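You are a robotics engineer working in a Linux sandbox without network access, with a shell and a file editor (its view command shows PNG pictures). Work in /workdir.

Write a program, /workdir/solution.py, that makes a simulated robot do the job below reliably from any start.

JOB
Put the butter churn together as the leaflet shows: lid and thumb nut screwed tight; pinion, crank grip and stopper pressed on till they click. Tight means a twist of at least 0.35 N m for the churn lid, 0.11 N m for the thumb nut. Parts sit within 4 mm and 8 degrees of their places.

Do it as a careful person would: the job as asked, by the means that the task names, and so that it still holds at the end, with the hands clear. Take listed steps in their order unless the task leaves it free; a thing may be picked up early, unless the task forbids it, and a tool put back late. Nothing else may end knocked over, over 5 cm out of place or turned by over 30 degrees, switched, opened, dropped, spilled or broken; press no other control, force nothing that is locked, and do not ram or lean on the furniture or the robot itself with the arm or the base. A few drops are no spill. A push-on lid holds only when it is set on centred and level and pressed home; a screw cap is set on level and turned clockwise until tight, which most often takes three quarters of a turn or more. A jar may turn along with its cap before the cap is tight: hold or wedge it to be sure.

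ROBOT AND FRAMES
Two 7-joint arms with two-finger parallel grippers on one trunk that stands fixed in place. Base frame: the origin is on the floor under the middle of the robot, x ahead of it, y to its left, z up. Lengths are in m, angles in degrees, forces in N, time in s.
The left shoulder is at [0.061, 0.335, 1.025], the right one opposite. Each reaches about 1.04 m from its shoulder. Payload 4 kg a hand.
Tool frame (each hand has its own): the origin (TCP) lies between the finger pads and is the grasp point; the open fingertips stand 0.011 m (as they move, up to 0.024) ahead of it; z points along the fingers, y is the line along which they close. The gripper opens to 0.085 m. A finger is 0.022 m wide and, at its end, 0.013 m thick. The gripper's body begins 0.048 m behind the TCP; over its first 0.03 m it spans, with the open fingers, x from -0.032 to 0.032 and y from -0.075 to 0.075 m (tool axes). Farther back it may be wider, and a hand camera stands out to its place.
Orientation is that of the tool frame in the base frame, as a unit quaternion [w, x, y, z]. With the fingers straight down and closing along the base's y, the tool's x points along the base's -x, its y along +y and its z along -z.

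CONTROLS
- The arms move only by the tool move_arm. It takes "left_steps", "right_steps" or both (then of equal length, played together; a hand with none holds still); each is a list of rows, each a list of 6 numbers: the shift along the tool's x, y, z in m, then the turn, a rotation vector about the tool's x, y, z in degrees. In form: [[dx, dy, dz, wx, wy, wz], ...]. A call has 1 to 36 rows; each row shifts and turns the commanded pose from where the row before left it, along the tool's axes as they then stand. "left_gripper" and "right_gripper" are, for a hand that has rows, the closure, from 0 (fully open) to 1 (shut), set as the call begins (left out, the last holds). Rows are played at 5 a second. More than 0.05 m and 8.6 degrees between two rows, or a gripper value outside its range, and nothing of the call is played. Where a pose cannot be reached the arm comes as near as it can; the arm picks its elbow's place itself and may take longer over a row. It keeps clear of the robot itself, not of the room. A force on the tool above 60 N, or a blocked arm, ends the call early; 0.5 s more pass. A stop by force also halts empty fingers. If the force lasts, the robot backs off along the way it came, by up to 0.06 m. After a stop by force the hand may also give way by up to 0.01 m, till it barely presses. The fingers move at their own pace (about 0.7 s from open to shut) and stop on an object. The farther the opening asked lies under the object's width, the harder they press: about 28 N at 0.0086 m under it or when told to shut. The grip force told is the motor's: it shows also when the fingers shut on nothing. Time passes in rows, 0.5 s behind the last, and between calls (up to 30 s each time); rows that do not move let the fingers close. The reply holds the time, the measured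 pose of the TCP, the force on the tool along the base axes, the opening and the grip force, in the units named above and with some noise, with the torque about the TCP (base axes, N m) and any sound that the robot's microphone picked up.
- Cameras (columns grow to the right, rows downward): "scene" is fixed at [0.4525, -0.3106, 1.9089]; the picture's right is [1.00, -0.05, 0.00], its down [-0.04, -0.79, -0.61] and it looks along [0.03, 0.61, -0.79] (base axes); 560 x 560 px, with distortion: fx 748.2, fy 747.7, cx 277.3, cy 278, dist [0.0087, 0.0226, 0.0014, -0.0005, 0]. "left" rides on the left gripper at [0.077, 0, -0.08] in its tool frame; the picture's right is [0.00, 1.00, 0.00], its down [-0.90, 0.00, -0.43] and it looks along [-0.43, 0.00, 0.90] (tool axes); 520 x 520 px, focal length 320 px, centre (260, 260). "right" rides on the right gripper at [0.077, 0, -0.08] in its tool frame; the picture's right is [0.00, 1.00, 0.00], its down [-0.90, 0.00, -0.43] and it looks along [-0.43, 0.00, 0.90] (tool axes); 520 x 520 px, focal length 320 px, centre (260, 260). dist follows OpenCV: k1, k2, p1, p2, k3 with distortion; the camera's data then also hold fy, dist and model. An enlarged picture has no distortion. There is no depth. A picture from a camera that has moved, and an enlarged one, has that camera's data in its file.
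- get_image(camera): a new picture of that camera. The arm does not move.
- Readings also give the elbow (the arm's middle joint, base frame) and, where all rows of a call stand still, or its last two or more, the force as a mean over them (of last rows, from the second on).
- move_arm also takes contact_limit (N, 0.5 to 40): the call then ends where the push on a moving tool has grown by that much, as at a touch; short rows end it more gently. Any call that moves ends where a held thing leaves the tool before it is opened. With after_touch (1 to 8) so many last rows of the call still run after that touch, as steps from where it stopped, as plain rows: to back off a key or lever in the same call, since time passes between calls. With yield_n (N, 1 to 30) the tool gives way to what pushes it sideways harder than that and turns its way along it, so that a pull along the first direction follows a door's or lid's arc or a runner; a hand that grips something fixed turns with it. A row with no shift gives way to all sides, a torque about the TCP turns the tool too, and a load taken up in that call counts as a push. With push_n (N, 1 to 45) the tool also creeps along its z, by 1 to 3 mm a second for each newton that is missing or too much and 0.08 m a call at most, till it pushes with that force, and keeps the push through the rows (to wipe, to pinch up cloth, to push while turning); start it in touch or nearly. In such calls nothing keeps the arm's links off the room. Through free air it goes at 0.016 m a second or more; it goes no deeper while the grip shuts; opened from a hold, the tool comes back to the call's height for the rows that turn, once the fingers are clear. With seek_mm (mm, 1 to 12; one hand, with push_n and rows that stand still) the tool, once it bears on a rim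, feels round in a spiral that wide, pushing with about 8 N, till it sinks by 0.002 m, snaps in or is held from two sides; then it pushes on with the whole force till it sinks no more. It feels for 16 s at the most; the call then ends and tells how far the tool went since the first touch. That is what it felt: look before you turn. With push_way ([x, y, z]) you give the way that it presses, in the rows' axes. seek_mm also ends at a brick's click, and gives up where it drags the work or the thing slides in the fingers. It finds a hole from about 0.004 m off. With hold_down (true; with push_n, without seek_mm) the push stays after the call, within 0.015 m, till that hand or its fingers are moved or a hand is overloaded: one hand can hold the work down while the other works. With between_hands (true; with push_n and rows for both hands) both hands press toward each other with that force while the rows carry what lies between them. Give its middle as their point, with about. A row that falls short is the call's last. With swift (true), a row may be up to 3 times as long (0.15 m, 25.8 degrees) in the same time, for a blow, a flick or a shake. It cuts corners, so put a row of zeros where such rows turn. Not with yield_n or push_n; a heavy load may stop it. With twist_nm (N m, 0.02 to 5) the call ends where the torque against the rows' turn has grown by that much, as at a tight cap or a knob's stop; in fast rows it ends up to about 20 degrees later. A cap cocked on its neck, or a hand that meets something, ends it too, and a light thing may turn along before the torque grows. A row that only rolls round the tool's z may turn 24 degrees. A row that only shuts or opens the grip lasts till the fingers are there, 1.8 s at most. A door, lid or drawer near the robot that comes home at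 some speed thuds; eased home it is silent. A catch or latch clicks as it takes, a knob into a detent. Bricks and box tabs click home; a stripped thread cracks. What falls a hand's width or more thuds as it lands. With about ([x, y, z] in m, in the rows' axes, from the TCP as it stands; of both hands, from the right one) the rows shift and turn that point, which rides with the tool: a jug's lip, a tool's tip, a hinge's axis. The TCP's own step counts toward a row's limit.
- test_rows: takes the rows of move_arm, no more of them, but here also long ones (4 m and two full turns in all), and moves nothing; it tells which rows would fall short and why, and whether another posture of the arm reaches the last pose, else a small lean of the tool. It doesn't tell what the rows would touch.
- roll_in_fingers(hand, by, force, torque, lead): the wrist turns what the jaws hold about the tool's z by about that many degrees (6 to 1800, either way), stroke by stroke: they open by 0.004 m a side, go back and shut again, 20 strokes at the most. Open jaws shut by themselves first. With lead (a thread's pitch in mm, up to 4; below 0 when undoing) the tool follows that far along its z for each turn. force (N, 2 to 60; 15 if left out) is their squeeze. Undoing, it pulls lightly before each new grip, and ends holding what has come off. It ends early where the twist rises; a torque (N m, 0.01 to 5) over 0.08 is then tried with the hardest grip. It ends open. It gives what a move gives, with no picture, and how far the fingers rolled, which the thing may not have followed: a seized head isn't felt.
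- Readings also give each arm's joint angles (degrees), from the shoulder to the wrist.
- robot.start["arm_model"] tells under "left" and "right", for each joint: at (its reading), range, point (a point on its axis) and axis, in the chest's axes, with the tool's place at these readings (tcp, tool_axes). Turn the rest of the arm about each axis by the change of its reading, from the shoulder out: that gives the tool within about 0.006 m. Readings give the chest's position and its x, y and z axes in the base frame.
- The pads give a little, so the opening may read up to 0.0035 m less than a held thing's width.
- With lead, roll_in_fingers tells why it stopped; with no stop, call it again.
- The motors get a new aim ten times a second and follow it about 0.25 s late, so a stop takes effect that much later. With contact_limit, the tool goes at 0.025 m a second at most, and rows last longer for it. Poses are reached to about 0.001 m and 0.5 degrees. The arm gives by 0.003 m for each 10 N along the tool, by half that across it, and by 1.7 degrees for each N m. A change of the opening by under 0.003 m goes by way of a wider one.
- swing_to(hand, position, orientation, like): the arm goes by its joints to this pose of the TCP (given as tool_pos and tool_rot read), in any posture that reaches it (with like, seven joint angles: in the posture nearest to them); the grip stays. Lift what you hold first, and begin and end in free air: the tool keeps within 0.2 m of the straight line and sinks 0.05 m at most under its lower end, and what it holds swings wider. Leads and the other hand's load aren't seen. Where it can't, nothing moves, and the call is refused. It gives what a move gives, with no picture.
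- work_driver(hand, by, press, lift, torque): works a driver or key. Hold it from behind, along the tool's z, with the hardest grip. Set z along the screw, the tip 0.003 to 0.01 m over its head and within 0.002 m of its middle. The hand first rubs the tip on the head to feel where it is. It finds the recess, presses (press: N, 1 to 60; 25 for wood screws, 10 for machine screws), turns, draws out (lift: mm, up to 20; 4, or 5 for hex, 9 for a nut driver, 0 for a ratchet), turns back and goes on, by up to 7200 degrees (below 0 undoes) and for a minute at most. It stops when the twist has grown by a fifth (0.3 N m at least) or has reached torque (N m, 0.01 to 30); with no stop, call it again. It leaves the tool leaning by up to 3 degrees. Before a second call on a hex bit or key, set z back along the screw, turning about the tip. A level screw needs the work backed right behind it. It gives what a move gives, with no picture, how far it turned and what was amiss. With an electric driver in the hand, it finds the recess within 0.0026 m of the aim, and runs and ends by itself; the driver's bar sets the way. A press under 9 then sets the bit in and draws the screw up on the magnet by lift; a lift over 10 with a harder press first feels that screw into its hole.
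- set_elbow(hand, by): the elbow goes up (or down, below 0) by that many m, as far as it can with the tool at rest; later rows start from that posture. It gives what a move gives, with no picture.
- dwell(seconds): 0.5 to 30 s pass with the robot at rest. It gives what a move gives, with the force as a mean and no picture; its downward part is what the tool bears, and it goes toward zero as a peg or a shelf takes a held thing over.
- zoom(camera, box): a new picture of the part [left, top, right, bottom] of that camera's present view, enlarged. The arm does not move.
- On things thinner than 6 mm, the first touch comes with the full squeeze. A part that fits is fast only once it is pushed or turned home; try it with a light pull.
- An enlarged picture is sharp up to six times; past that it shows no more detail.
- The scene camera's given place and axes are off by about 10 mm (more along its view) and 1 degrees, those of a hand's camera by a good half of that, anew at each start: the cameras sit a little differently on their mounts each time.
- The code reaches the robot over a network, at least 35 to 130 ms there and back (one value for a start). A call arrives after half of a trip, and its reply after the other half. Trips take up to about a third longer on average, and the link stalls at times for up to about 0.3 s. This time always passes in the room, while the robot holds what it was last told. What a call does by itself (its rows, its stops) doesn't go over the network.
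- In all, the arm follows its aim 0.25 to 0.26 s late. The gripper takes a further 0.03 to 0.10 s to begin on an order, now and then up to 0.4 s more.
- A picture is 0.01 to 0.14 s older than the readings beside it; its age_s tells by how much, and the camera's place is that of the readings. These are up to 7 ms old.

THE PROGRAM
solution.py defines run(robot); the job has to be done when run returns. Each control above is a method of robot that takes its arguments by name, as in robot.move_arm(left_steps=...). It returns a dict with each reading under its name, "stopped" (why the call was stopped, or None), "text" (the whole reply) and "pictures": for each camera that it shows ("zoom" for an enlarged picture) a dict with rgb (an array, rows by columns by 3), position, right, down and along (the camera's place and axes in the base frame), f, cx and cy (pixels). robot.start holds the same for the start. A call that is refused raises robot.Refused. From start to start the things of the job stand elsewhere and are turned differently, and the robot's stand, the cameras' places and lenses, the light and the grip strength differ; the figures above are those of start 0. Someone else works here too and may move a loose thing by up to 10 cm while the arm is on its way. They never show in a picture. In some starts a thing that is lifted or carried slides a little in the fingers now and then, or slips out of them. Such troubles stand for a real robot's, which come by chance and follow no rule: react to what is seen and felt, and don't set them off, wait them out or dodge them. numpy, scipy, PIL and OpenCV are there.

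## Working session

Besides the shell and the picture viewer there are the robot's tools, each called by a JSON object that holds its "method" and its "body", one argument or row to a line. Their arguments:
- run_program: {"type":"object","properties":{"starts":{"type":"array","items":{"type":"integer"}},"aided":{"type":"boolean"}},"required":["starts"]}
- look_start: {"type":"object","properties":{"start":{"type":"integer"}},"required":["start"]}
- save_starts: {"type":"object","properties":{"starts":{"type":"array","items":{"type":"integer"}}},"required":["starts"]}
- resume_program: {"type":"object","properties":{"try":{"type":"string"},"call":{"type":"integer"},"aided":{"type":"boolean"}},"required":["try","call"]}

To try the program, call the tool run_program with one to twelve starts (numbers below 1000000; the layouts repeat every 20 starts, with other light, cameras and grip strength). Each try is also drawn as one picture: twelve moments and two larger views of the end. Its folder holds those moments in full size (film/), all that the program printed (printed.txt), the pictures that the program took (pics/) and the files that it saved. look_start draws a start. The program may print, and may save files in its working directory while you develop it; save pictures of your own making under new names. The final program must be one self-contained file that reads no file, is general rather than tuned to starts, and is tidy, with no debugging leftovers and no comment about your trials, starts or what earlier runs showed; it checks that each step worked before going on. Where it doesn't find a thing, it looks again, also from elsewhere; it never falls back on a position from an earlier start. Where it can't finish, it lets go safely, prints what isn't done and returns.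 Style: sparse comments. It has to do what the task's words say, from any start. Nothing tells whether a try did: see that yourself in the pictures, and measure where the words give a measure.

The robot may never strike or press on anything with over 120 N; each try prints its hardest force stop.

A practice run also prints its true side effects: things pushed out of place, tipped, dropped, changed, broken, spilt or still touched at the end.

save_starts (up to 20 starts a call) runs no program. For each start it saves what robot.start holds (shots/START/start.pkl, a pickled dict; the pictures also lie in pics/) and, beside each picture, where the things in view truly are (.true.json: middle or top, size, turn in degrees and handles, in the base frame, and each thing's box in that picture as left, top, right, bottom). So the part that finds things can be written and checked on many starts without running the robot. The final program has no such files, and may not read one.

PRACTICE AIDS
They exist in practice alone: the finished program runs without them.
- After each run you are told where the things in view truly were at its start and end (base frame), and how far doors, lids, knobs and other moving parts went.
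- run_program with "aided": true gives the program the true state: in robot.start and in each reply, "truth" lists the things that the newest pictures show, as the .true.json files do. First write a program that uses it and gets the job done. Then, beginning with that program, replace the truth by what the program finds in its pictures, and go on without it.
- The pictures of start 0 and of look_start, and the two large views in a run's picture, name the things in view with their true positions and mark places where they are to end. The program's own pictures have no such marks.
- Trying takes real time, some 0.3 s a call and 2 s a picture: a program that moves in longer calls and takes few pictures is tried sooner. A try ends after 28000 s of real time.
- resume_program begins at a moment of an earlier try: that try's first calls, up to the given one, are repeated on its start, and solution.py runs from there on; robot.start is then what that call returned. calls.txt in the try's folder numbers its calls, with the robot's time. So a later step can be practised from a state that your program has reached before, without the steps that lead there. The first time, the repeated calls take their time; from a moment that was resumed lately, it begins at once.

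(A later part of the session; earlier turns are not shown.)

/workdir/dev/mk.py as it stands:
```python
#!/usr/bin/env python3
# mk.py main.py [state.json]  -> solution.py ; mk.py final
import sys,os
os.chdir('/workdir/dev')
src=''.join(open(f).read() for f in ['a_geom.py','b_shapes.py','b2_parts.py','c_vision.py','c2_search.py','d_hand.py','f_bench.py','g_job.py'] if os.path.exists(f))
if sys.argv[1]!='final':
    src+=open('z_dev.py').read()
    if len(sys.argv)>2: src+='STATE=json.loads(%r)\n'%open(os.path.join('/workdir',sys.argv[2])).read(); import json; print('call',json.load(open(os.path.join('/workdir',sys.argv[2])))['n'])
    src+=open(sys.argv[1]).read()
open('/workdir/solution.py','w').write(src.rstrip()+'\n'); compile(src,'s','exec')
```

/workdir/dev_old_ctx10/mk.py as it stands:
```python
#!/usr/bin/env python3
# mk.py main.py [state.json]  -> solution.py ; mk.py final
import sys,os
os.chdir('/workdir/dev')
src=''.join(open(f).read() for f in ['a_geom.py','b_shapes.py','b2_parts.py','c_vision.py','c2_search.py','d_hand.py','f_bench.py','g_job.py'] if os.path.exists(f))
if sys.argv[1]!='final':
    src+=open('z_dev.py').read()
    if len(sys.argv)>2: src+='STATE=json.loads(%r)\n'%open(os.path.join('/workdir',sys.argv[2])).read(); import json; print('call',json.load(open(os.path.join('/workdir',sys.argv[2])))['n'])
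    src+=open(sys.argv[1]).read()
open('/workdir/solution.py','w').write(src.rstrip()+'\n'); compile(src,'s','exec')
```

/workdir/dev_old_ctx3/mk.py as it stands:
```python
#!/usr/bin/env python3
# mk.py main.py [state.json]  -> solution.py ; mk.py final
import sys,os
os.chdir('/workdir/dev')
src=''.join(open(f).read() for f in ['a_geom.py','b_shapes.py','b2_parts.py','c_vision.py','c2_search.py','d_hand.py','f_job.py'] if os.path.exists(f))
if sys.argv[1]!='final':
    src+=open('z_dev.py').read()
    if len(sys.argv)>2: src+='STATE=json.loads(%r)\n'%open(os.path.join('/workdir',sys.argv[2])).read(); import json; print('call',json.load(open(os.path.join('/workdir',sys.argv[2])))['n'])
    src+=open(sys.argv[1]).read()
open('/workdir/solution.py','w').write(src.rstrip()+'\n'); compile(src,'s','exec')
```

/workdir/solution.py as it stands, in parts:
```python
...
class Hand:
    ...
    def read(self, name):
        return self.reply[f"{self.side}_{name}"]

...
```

{"method": "run_program", "body": {
  "starts": [120,121,122,127,128,129,130,131],
  "aided": true
}}

```text
start 120: the program ran to its end; ended at 564 s after 263 calls; force stops 0; side effects: none; picture: runs/048_start120/film.png
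truly, at the start (base frame, m): churn jar middle [0.559, 0.545, 0.802], turned -41.0 degrees; churn dasher middle [0.431, 0.673, 0.829], turned 10.0 degrees; shaft bush middle [0.323, 0.51, 0.75], turned 50.0 degrees; drive gear middle [0.275, 0.688, 0.752], turned 51.0 degrees; churn crank middle [0.519, 0.332, 0.756], turned -53.0 degrees; churn lid middle [0.679, 0.374, 0.782], turned -22.0 degrees; pinion gear middle [0.406, 0.561, 0.75], turned 73.0 degrees; thumb nut middle [0.602, 0.255, 0.751], turned 55.0 degrees; crank grip middle [0.802, 0.265, 0.762], turned 57.0 degrees; stopper middle [0.377, 0.773, 0.754], turned 35.0 degrees; dasher block middle [0.431, 0.673, 0.754], turned 10.0 degrees; churn leaflet middle [0.736, 0.722, 0.873], turned -66.0 degrees
truly, at the end (base frame, m): churn jar middle [0.561, 0.544, 0.802], turned -55.0 degrees; churn dasher middle [0.576, 0.522, 0.828], turned -23.0 degrees; shaft bush middle [0.576, 0.523, 0.883], turned 24.0 degrees; drive gear middle [0.597, 0.494, 0.906], turned -6.0 degrees; churn crank middle [0.614, 0.468, 0.934], turned -57.0 degrees; churn lid middle [0.576, 0.523, 0.896], turned -54.0 degrees; pinion gear middle [0.576, 0.522, 0.904], turned 28.0 degrees; thumb nut middle [0.597, 0.493, 0.942], turned -46.0 degrees; crank grip middle [0.631, 0.442, 0.951], turned 72.0 degrees; stopper middle [0.556, 0.55, 0.885], turned -29.0 degrees; dasher block middle [0.431, 0.673, 0.754], turned 10.0 degrees
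The churn is put together.

start 121: the program ran to its end; ended at 563 s after 286 calls; force stops 0; side effects: none; picture: runs/048_start121/film.png
truly, at the start (base frame, m): churn jar middle [0.516, 0.508, 0.802], turned -27.0 degrees; churn dasher middle [0.478, 0.706, 0.829], turned 63.0 degrees; shaft bush middle [0.437, 0.431, 0.75], turned 46.0 degrees; drive gear middle [0.308, 0.642, 0.752], turned 51.0 degrees; churn crank middle [0.533, 0.284, 0.756], turned -44.0 degrees; churn lid middle [0.701, 0.391, 0.782], turned -45.0 degrees; pinion gear middle [0.339, 0.543, 0.75], turned 77.0 degrees; thumb nut middle [0.651, 0.267, 0.751], turned 40.0 degrees; crank grip middle [0.79, 0.261, 0.762], turned 10.0 degrees; stopper middle [0.451, 0.785, 0.754], turned 11.0 degrees; dasher block middle [0.478, 0.706, 0.754], turned 63.0 degrees
truly, at the end (base frame, m): churn jar middle [0.517, 0.508, 0.802], turned -29.0 degrees; churn dasher middle [0.54, 0.494, 0.828], turned 41.0 degrees; shaft bush middle [0.54, 0.495, 0.883], turned 34.0 degrees; drive gear middle [0.571, 0.477, 0.906], turned 9.0 degrees; churn crank middle [0.597, 0.461, 0.934], turned -31.0 degrees; churn lid middle [0.54, 0.495, 0.896], turned -31.0 degrees; pinion gear middle [0.54, 0.494, 0.904], turned 59.0 degrees; thumb nut middle [0.571, 0.476, 0.942], turned -57.0 degrees; crank grip middle [0.623, 0.445, 0.951], turned 30.0 degrees; stopper middle [0.511, 0.512, 0.885], turned -29.0 degrees
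The churn is put together.

start 122: the program ran to its end; ended at 613 s after 295 calls; force stops 0; side effects: none; picture: runs/048_start122/film.png
truly, at the start (base frame, m): churn jar middle [0.533, 0.497, 0.802], turned -62.0 degrees; churn dasher middle [0.475, 0.668, 0.829], turned 35.0 degrees; shaft bush middle [0.375, 0.423, 0.75], turned 69.0 degrees; drive gear middle [0.305, 0.639, 0.752], turned 49.0 degrees; churn crank middle [0.527, 0.314, 0.756], turned -18.0 degrees; churn lid middle [0.735, 0.368, 0.782], turned -18.0 degrees; pinion gear middle [0.352, 0.524, 0.75], turned 44.0 degrees; thumb nut middle [0.601, 0.357, 0.751], turned 57.0 degrees; crank grip middle [0.585, 0.256, 0.762], turned 69.0 degrees; stopper middle [0.275, 0.698, 0.754], turned 52.0 degrees; dasher block middle [0.475, 0.668, 0.754], turned 35.0 degrees
truly, at the end (base frame, m): churn jar middle [0.536, 0.494, 0.802], turned -63.0 degrees; churn dasher middle [0.548, 0.47, 0.828], turned 19.0 degrees; shaft bush middle [0.547, 0.47, 0.883], turned 44.0 degrees; drive gear middle [0.569, 0.441, 0.906], turned 13.0 degrees; churn crank middle [0.586, 0.416, 0.934], turned -54.0 degrees; churn lid middle [0.548, 0.47, 0.896], turned -55.0 degrees; pinion gear middle [0.548, 0.47, 0.904], turned 1.0 degrees; thumb nut middle [0.568, 0.44, 0.942], turned 173.0 degrees; crank grip middle [0.605, 0.391, 0.951], turned 84.0 degrees; stopper middle [0.528, 0.498, 0.885], turned -22.0 degrees
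The churn is put together.

start 127: the program ran to its end; ended at 694 s after 354 calls; force stops 0; side effects: none; picture: runs/048_start127/film.png
truly, at the start (base frame, m): churn jar middle [0.54, 0.548, 0.802], turned -22.0 degrees; churn dasher middle [0.459, 0.704, 0.829], turned 24.0 degrees; shaft bush middle [0.462, 0.422, 0.75], turned 14.0 degrees; drive gear middle [0.26, 0.608, 0.752], turned 49.0 degrees; churn crank middle [0.549, 0.286, 0.756], turned -43.0 degrees; churn lid middle [0.713, 0.402, 0.782], turned -20.0 degrees; pinion gear middle [0.298, 0.48, 0.75], turned 33.0 degrees; thumb nut middle [0.624, 0.327, 0.751], turned 79.0 degrees; crank grip middle [0.81, 0.301, 0.762], turned 76.0 degrees; stopper middle [0.358, 0.729, 0.754], turned 54.0 degrees; dasher block middle [0.459, 0.704, 0.754], turned 24.0 degrees
truly, at the end (base frame, m): churn jar middle [0.543, 0.548, 0.802], turned -25.0 degrees; churn dasher middle [0.567, 0.537, 0.828], turned 3.0 degrees; shaft bush middle [0.567, 0.538, 0.883], turned 27.0 degrees; drive gear middle [0.598, 0.521, 0.906], turned 12.0 degrees; churn crank middle [0.626, 0.507, 0.934], turned -27.0 degrees; churn lid middle [0.567, 0.537, 0.896], turned -27.0 degrees; pinion gear middle [0.567, 0.537, 0.904], turned 101.0 degrees; thumb nut middle [0.599, 0.521, 0.942], turned -32.0 degrees; crank grip middle [0.653, 0.493, 0.951], turned 79.0 degrees; stopper middle [0.537, 0.553, 0.885], turned 17.0 degrees
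The churn is put together.
pinion@153:L the fingers are empty; pinion@154:L it left the fingers; crank@235:L the fingers are empty; crank@236:L it left the fingers

start 128: the program ran to its end; ended at 613 s after 294 calls; force stops 0; side effects: none; picture: runs/048_start128/film.png
truly, at the start (base frame, m): churn jar middle [0.551, 0.511, 0.802], turned -21.0 degrees; churn dasher middle [0.444, 0.679, 0.829], turned 41.0 degrees; shaft bush middle [0.344, 0.449, 0.75], turned 15.0 degrees; drive gear middle [0.309, 0.644, 0.752], turned 23.0 degrees; churn crank middle [0.485, 0.312, 0.756], turned -21.0 degrees; churn lid middle [0.678, 0.367, 0.782], turned 3.0 degrees; pinion gear middle [0.404, 0.586, 0.75], turned 19.0 degrees; thumb nut middle [0.585, 0.275, 0.751], turned 50.0 degrees; crank grip middle [0.783, 0.302, 0.762], turned 41.0 degrees; stopper middle [0.334, 0.731, 0.754], turned 74.0 degrees; dasher block middle [0.444, 0.679, 0.754], turned 41.0 degrees
truly, at the end (base frame, m): churn jar middle [0.552, 0.511, 0.802], turned -30.0 degrees; churn dasher middle [0.575, 0.498, 0.828], turned 9.0 degrees; shaft bush middle [0.575, 0.498, 0.883], turned 5.0 degrees; drive gear middle [0.606, 0.479, 0.906], turned -17.0 degrees; churn crank middle [0.633, 0.464, 0.934], turned -31.0 degrees; churn lid middle [0.575, 0.498, 0.896], turned -30.0 degrees; pinion gear middle [0.575, 0.498, 0.904], turned -10.0 degrees; thumb nut middle [0.607, 0.48, 0.942], turned -56.0 degrees; crank grip middle [0.659, 0.448, 0.951], turned 51.0 degrees; stopper middle [0.546, 0.515, 0.885], turned 25.0 degrees
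The churn is put together.

start 129: the program ran to its end; ended at 635 s after 325 calls; force stops 0; side effects: none; picture: runs/048_start129/film.png
truly, at the start (base frame, m): churn jar middle [0.566, 0.522, 0.802], turned -57.0 degrees; churn dasher middle [0.426, 0.667, 0.829], turned 71.0 degrees; shaft bush middle [0.413, 0.554, 0.75], turned 51.0 degrees; drive gear middle [0.271, 0.625, 0.752], turned 43.0 degrees; churn crank middle [0.475, 0.358, 0.756], turned -34.0 degrees; churn lid middle [0.694, 0.343, 0.782], turned -5.0 degrees; pinion gear middle [0.416, 0.497, 0.75], turned 29.0 degrees; thumb nut middle [0.587, 0.222, 0.751], turned 35.0 degrees; crank grip middle [0.823, 0.304, 0.762], turned 22.0 degrees; stopper middle [0.39, 0.785, 0.754], turned 9.0 degrees; dasher block middle [0.426, 0.667, 0.754], turned 71.0 degrees; churn leaflet middle [0.719, 0.768, 0.873], turned -30.0 degrees
truly, at the end (base frame, m): churn jar middle [0.572, 0.521, 0.802], turned -64.0 degrees; churn dasher middle [0.584, 0.497, 0.828], turned 47.0 degrees; shaft bush middle [0.584, 0.497, 0.883], turned 29.0 degrees; drive gear middle [0.599, 0.465, 0.906], turned -8.0 degrees; churn crank middle [0.612, 0.437, 0.934], turned -65.0 degrees; churn lid middle [0.583, 0.497, 0.896], turned -63.0 degrees; pinion gear middle [0.584, 0.497, 0.904], turned -7.0 degrees; thumb nut middle [0.6, 0.465, 0.942], turned -67.0 degrees; crank grip middle [0.625, 0.41, 0.951], turned 24.0 degrees; stopper middle [0.568, 0.528, 0.885], turned -64.0 degrees; dasher block middle [0.426, 0.668, 0.754], turned 71.0 degrees
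The churn is put together.
bush@147:T the fingers missed it; bush@150:T it is not where it was

start 130: the program ran to its end; ended at 573 s after 289 calls; force stops 0; side effects: none; picture: runs/048_start130/film.png
truly, at the start (base frame, m): churn jar middle [0.562, 0.515, 0.802], turned -22.0 degrees; churn dasher middle [0.382, 0.588, 0.829], turned 64.0 degrees; shaft bush middle [0.425, 0.47, 0.75], turned 60.0 degrees; drive gear middle [0.287, 0.715, 0.752], turned 40.0 degrees; churn crank middle [0.471, 0.373, 0.756], turned -35.0 degrees; churn lid middle [0.687, 0.361, 0.782], turned -20.0 degrees; pinion gear middle [0.312, 0.634, 0.75], turned 38.0 degrees; thumb nut middle [0.654, 0.244, 0.751], turned 68.0 degrees; crank grip middle [0.618, 0.206, 0.762], turned 23.0 degrees; stopper middle [0.479, 0.684, 0.754], turned 15.0 degrees; dasher block middle [0.382, 0.588, 0.754], turned 64.0 degrees
truly, at the end (base frame, m): churn jar middle [0.564, 0.513, 0.802], turned -22.0 degrees; churn dasher middle [0.589, 0.503, 0.828], turned 39.0 degrees; shaft bush middle [0.589, 0.503, 0.883], turned 54.0 degrees; drive gear middle [0.622, 0.487, 0.906], turned -2.0 degrees; churn crank middle [0.649, 0.475, 0.934], turned -25.0 degrees; churn lid middle [0.589, 0.503, 0.896], turned -25.0 degrees; pinion gear middle [0.589, 0.503, 0.904], turned 1.0 degrees; thumb nut middle [0.621, 0.487, 0.942], turned 33.0 degrees; crank grip middle [0.677, 0.462, 0.951], turned 49.0 degrees; stopper middle [0.558, 0.517, 0.885], turned -10.0 degrees; dasher block middle [0.382, 0.588, 0.754], turned 64.0 degrees
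The churn is put together.

start 131: the program ran to its end; ended at 625 s after 310 calls; force stops 0; side effects: none; picture: runs/048_start131/film.png
truly, at the start (base frame, m): churn jar middle [0.579, 0.514, 0.802], turned -38.0 degrees; churn dasher middle [0.437, 0.593, 0.829], turned 42.0 degrees; shaft bush middle [0.459, 0.49, 0.75], turned 18.0 degrees; drive gear middle [0.32, 0.637, 0.752], turned 66.0 degrees; churn crank middle [0.465, 0.374, 0.756], turned -42.0 degrees; churn lid middle [0.707, 0.355, 0.782], turned 3.0 degrees; pinion gear middle [0.307, 0.545, 0.75], turned 66.0 degrees; thumb nut middle [0.621, 0.277, 0.751], turned 54.0 degrees; crank grip middle [0.589, 0.205, 0.762], turned 70.0 degrees; stopper middle [0.372, 0.57, 0.754], turned 41.0 degrees; dasher block middle [0.437, 0.593, 0.754], turned 42.0 degrees; churn leaflet middle [0.743, 0.652, 0.873], turned -56.0 degrees
truly, at the end (base frame, m): churn jar middle [0.583, 0.51, 0.802], turned -43.0 degrees; churn dasher middle [0.602, 0.492, 0.828], turned 25.0 degrees; shaft bush middle [0.602, 0.492, 0.883], turned -19.0 degrees; drive gear middle [0.628, 0.466, 0.906], turned 29.0 degrees; churn crank middle [0.65, 0.445, 0.934], turned -46.0 degrees; churn lid middle [0.602, 0.491, 0.896], turned -44.0 degrees; pinion gear middle [0.602, 0.492, 0.904], turned 39.0 degrees; thumb nut middle [0.628, 0.466, 0.942], turned -49.0 degrees; crank grip middle [0.671, 0.423, 0.951], turned 89.0 degrees; stopper middle [0.578, 0.515, 0.885], turned -3.0 degrees; dasher block middle [0.437, 0.593, 0.754], turned 42.0 degrees
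The churn is put together.
grip@257:T it is not where it was
```

```bash
cd /workdir && python3 dev/mk.py final && wc solution.py && awk 'length>120' solution.py | head && ls runs | tail -20 && df -h .
```

```text
 1733  9779 81375 solution.py
045_start201
046_start107
046_start108
046_start109
046_start111
046_start112
047_start107
047_start113
047_start114
047_start115
047_start118
047_start119
048_start120
048_start121
048_start122
048_start127
048_start128
048_start129
048_start130
048_start131
Filesystem      Size  Used Avail Use% Mounted on
/dev/vda        252G  2.9G   79G   4% /
```

```bash
cd /workdir && cp solution.py dev/final_049.py && rm -rf runs/*/pics && python3 -c "import ast;ast.parse(open('solution.py').read())" && grep -n "open(\|pickle\|truth\|json" solution.py | head
```

```text
(no output)
```

{"method": "run_program", "body": {
  "starts": [207,208,209,210,211,212,213]
}}

```text
start 207: the program ran to its end; ended at 638 s after 325 calls; force stops 0; side effects: none; picture: runs/049_start207/film.png
truly, at the start (base frame, m): churn jar middle [0.54, 0.548, 0.802], turned -22.0 degrees; churn dasher middle [0.459, 0.704, 0.829], turned 24.0 degrees; shaft bush middle [0.462, 0.422, 0.75], turned 14.0 degrees; drive gear middle [0.26, 0.608, 0.752], turned 49.0 degrees; churn crank middle [0.549, 0.286, 0.756], turned -43.0 degrees; churn lid middle [0.713, 0.402, 0.782], turned -20.0 degrees; pinion gear middle [0.298, 0.48, 0.75], turned 33.0 degrees; thumb nut middle [0.624, 0.327, 0.751], turned 79.0 degrees; crank grip middle [0.81, 0.301, 0.762], turned 76.0 degrees; stopper middle [0.358, 0.729, 0.754], turned 54.0 degrees; dasher block middle [0.459, 0.704, 0.754], turned 24.0 degrees
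truly, at the end (base frame, m): churn jar middle [0.54, 0.547, 0.802], turned -25.0 degrees; churn dasher middle [0.565, 0.536, 0.828], turned 0.0 degrees; shaft bush middle [0.564, 0.536, 0.883], turned 27.0 degrees; drive gear middle [0.596, 0.519, 0.906], turned 13.0 degrees; churn crank middle [0.623, 0.505, 0.934], turned -28.0 degrees; churn lid middle [0.565, 0.535, 0.896], turned -27.0 degrees; pinion gear middle [0.565, 0.536, 0.904], turned 29.0 degrees; thumb nut middle [0.597, 0.519, 0.942], turned -19.0 degrees; crank grip middle [0.65, 0.49, 0.951], turned 74.0 degrees; stopper middle [0.534, 0.551, 0.885], turned 17.0 degrees
The churn is put together.

start 208: the program ran to its end; ended at 647 s after 331 calls; force stops 0; side effects: none; picture: runs/049_start208/film.png
truly, at the start (base frame, m): churn jar middle [0.551, 0.511, 0.802], turned -21.0 degrees; churn dasher middle [0.444, 0.679, 0.829], turned 41.0 degrees; shaft bush middle [0.344, 0.449, 0.75], turned 15.0 degrees; drive gear middle [0.309, 0.644, 0.752], turned 23.0 degrees; churn crank middle [0.485, 0.312, 0.756], turned -21.0 degrees; churn lid middle [0.678, 0.367, 0.782], turned 3.0 degrees; pinion gear middle [0.404, 0.586, 0.75], turned 19.0 degrees; thumb nut middle [0.585, 0.275, 0.751], turned 50.0 degrees; crank grip middle [0.783, 0.302, 0.762], turned 41.0 degrees; stopper middle [0.334, 0.731, 0.754], turned 74.0 degrees; dasher block middle [0.444, 0.679, 0.754], turned 41.0 degrees
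truly, at the end (base frame, m): churn jar middle [0.553, 0.512, 0.802], turned -26.0 degrees; churn dasher middle [0.577, 0.5, 0.828], turned 14.0 degrees; shaft bush middle [0.577, 0.5, 0.883], turned 5.0 degrees; drive gear middle [0.608, 0.483, 0.906], turned -16.0 degrees; churn crank middle [0.634, 0.466, 0.934], turned -34.0 degrees; churn lid middle [0.577, 0.501, 0.896], turned -29.0 degrees; pinion gear middle [0.577, 0.5, 0.904], turned -10.0 degrees; thumb nut middle [0.608, 0.483, 0.942], turned -53.0 degrees; crank grip middle [0.659, 0.449, 0.951], turned 51.0 degrees; stopper middle [0.547, 0.517, 0.885], turned 26.0 degrees; dasher block middle [0.444, 0.677, 0.754], turned 41.0 degrees
The churn is put together.

start 209: the program ran to its end; ended at 655 s after 313 calls; force stops 0; side effects: none; picture: runs/049_start209/film.png
truly, at the start (base frame, m): churn jar middle [0.566, 0.522, 0.802], turned -57.0 degrees; churn dasher middle [0.426, 0.667, 0.829], turned 71.0 degrees; shaft bush middle [0.413, 0.554, 0.75], turned 51.0 degrees; drive gear middle [0.271, 0.625, 0.752], turned 43.0 degrees; churn crank middle [0.475, 0.358, 0.756], turned -34.0 degrees; churn lid middle [0.694, 0.343, 0.782], turned -5.0 degrees; pinion gear middle [0.416, 0.497, 0.75], turned 29.0 degrees; thumb nut middle [0.587, 0.222, 0.751], turned 35.0 degrees; crank grip middle [0.823, 0.304, 0.762], turned 22.0 degrees; stopper middle [0.39, 0.785, 0.754], turned 9.0 degrees; dasher block middle [0.426, 0.667, 0.754], turned 71.0 degrees; churn leaflet middle [0.719, 0.768, 0.873], turned -30.0 degrees
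truly, at the end (base frame, m): churn jar middle [0.572, 0.523, 0.802], turned -64.0 degrees; churn dasher middle [0.584, 0.498, 0.828], turned 45.0 degrees; shaft bush middle [0.584, 0.498, 0.883], turned 13.0 degrees; drive gear middle [0.597, 0.465, 0.906], turned -15.0 degrees; churn crank middle [0.607, 0.436, 0.934], turned -70.0 degrees; churn lid middle [0.584, 0.499, 0.896], turned -69.0 degrees; pinion gear middle [0.584, 0.498, 0.904], turned -14.0 degrees; thumb nut middle [0.597, 0.465, 0.942], turned -73.0 degrees; crank grip middle [0.617, 0.408, 0.951], turned 107.0 degrees; stopper middle [0.571, 0.53, 0.885], turned -69.0 degrees; dasher block middle [0.426, 0.667, 0.754], turned 71.0 degrees
The churn is put together.

start 210: the program ran to its end; ended at 565 s after 263 calls; force stops 0; side effects: none; picture: runs/049_start210/film.png
truly, at the start (base frame, m): churn jar middle [0.562, 0.515, 0.802], turned -22.0 degrees; churn dasher middle [0.382, 0.588, 0.829], turned 64.0 degrees; shaft bush middle [0.425, 0.47, 0.75], turned 60.0 degrees; drive gear middle [0.287, 0.715, 0.752], turned 40.0 degrees; churn crank middle [0.471, 0.373, 0.756], turned -35.0 degrees; churn lid middle [0.687, 0.361, 0.782], turned -20.0 degrees; pinion gear middle [0.312, 0.634, 0.75], turned 38.0 degrees; thumb nut middle [0.654, 0.244, 0.751], turned 68.0 degrees; crank grip middle [0.618, 0.206, 0.762], turned 23.0 degrees; stopper middle [0.479, 0.684, 0.754], turned 15.0 degrees; dasher block middle [0.382, 0.588, 0.754], turned 64.0 degrees; churn leaflet middle [0.679, 0.695, 0.873], turned -46.0 degrees
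truly, at the end (base frame, m): churn jar middle [0.563, 0.515, 0.802], turned -26.0 degrees; churn dasher middle [0.587, 0.504, 0.828], turned 35.0 degrees; shaft bush middle [0.587, 0.504, 0.883], turned 55.0 degrees; drive gear middle [0.619, 0.488, 0.906], turned -6.0 degrees; churn crank middle [0.646, 0.475, 0.934], turned -26.0 degrees; churn lid middle [0.587, 0.503, 0.896], turned -26.0 degrees; pinion gear middle [0.587, 0.504, 0.904], turned 9.0 degrees; thumb nut middle [0.619, 0.487, 0.942], turned 31.0 degrees; crank grip middle [0.674, 0.461, 0.951], turned 46.0 degrees; stopper middle [0.556, 0.519, 0.885], turned -13.0 degrees; dasher block middle [0.382, 0.589, 0.754], turned 64.0 degrees
The churn is put together.

start 211: the program ran to its end; ended at 674 s after 331 calls; force stops 0; side effects: none; picture: runs/049_start211/film.png
truly, at the start (base frame, m): churn jar middle [0.579, 0.514, 0.802], turned -38.0 degrees; churn dasher middle [0.437, 0.593, 0.829], turned 42.0 degrees; shaft bush middle [0.459, 0.49, 0.75], turned 18.0 degrees; drive gear middle [0.32, 0.637, 0.752], turned 66.0 degrees; churn crank middle [0.465, 0.374, 0.756], turned -42.0 degrees; churn lid middle [0.707, 0.355, 0.782], turned 3.0 degrees; pinion gear middle [0.307, 0.545, 0.75], turned 66.0 degrees; thumb nut middle [0.621, 0.277, 0.751], turned 54.0 degrees; crank grip middle [0.589, 0.205, 0.762], turned 70.0 degrees; stopper middle [0.372, 0.57, 0.754], turned 41.0 degrees; dasher block middle [0.437, 0.593, 0.754], turned 42.0 degrees; churn leaflet middle [0.743, 0.652, 0.873], turned -56.0 degrees
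truly, at the end (base frame, m): churn jar middle [0.588, 0.515, 0.802], turned -46.0 degrees; churn dasher middle [0.606, 0.496, 0.828], turned 22.0 degrees; shaft bush middle [0.606, 0.497, 0.883], turned 0.0 degrees; drive gear middle [0.631, 0.47, 0.906], turned 30.0 degrees; churn crank middle [0.651, 0.448, 0.934], turned -46.0 degrees; churn lid middle [0.606, 0.496, 0.896], turned -47.0 degrees; pinion gear middle [0.606, 0.496, 0.904], turned 35.0 degrees; thumb nut middle [0.631, 0.47, 0.942], turned -45.0 degrees; crank grip middle [0.673, 0.425, 0.951], turned 89.0 degrees; stopper middle [0.583, 0.521, 0.885], turned -7.0 degrees; dasher block middle [0.437, 0.593, 0.754], turned 42.0 degrees
The churn is put together.

start 212: the program ran to its end; ended at 606 s after 282 calls; force stops 0; side effects: none; picture: runs/049_start212/film.png
truly, at the start (base frame, m): churn jar middle [0.483, 0.508, 0.802], turned -36.0 degrees; churn dasher middle [0.451, 0.698, 0.829], turned 68.0 degrees; shaft bush middle [0.349, 0.447, 0.75], turned 69.0 degrees; drive gear middle [0.242, 0.561, 0.752], turned 51.0 degrees; churn crank middle [0.562, 0.341, 0.756], turned -55.0 degrees; churn lid middle [0.698, 0.417, 0.782], turned -35.0 degrees; pinion gear middle [0.309, 0.531, 0.75], turned 9.0 degrees; thumb nut middle [0.642, 0.264, 0.751], turned 31.0 degrees; crank grip middle [0.636, 0.187, 0.762], turned 42.0 degrees; stopper middle [0.369, 0.611, 0.754], turned 44.0 degrees; dasher block middle [0.451, 0.698, 0.754], turned 68.0 degrees
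truly, at the end (base frame, m): churn jar middle [0.486, 0.51, 0.802], turned -39.0 degrees; churn dasher middle [0.507, 0.494, 0.828], turned 43.0 degrees; shaft bush middle [0.507, 0.494, 0.883], turned 41.0 degrees; drive gear middle [0.535, 0.472, 0.906], turned 15.0 degrees; churn crank middle [0.56, 0.454, 0.934], turned -37.0 degrees; churn lid middle [0.507, 0.494, 0.896], turned -37.0 degrees; pinion gear middle [0.507, 0.494, 0.904], turned -19.0 degrees; thumb nut middle [0.535, 0.472, 0.942], turned -71.0 degrees; crank grip middle [0.584, 0.435, 0.951], turned 64.0 degrees; stopper middle [0.48, 0.514, 0.885], turned 8.0 degrees
The churn is put together.

start 213: the program ran to its end; ended at 595 s after 288 calls; force stops 0; side effects: none; picture: runs/049_start213/film.png
truly, at the start (base frame, m): churn jar middle [0.535, 0.504, 0.802], turned -31.0 degrees; churn dasher middle [0.431, 0.663, 0.829], turned 17.0 degrees; shaft bush middle [0.362, 0.416, 0.75], turned 52.0 degrees; drive gear middle [0.361, 0.601, 0.752], turned 43.0 degrees; churn crank middle [0.446, 0.369, 0.756], turned -50.0 degrees; churn lid middle [0.68, 0.384, 0.782], turned -36.0 degrees; pinion gear middle [0.329, 0.521, 0.75], turned 37.0 degrees; thumb nut middle [0.603, 0.23, 0.751], turned 82.0 degrees; crank grip middle [0.783, 0.247, 0.762], turned 18.0 degrees; stopper middle [0.305, 0.657, 0.754], turned 62.0 degrees; dasher block middle [0.431, 0.663, 0.754], turned 17.0 degrees
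truly, at the end (base frame, m): churn jar middle [0.54, 0.505, 0.802], turned -36.0 degrees; churn dasher middle [0.562, 0.489, 0.828], turned -7.0 degrees; shaft bush middle [0.562, 0.489, 0.883], turned 18.0 degrees; drive gear middle [0.592, 0.469, 0.906], turned 10.0 degrees; churn crank middle [0.618, 0.453, 0.934], turned -32.0 degrees; churn lid middle [0.562, 0.489, 0.896], turned -34.0 degrees; pinion gear middle [0.562, 0.489, 0.904], turned 1.0 degrees; thumb nut middle [0.592, 0.469, 0.942], turned -18.0 degrees; crank grip middle [0.644, 0.436, 0.951], turned 36.0 degrees; stopper middle [0.534, 0.508, 0.885], turned 18.0 degrees; dasher block middle [0.431, 0.663, 0.754], turned 17.0 degrees
The churn is put together.
```

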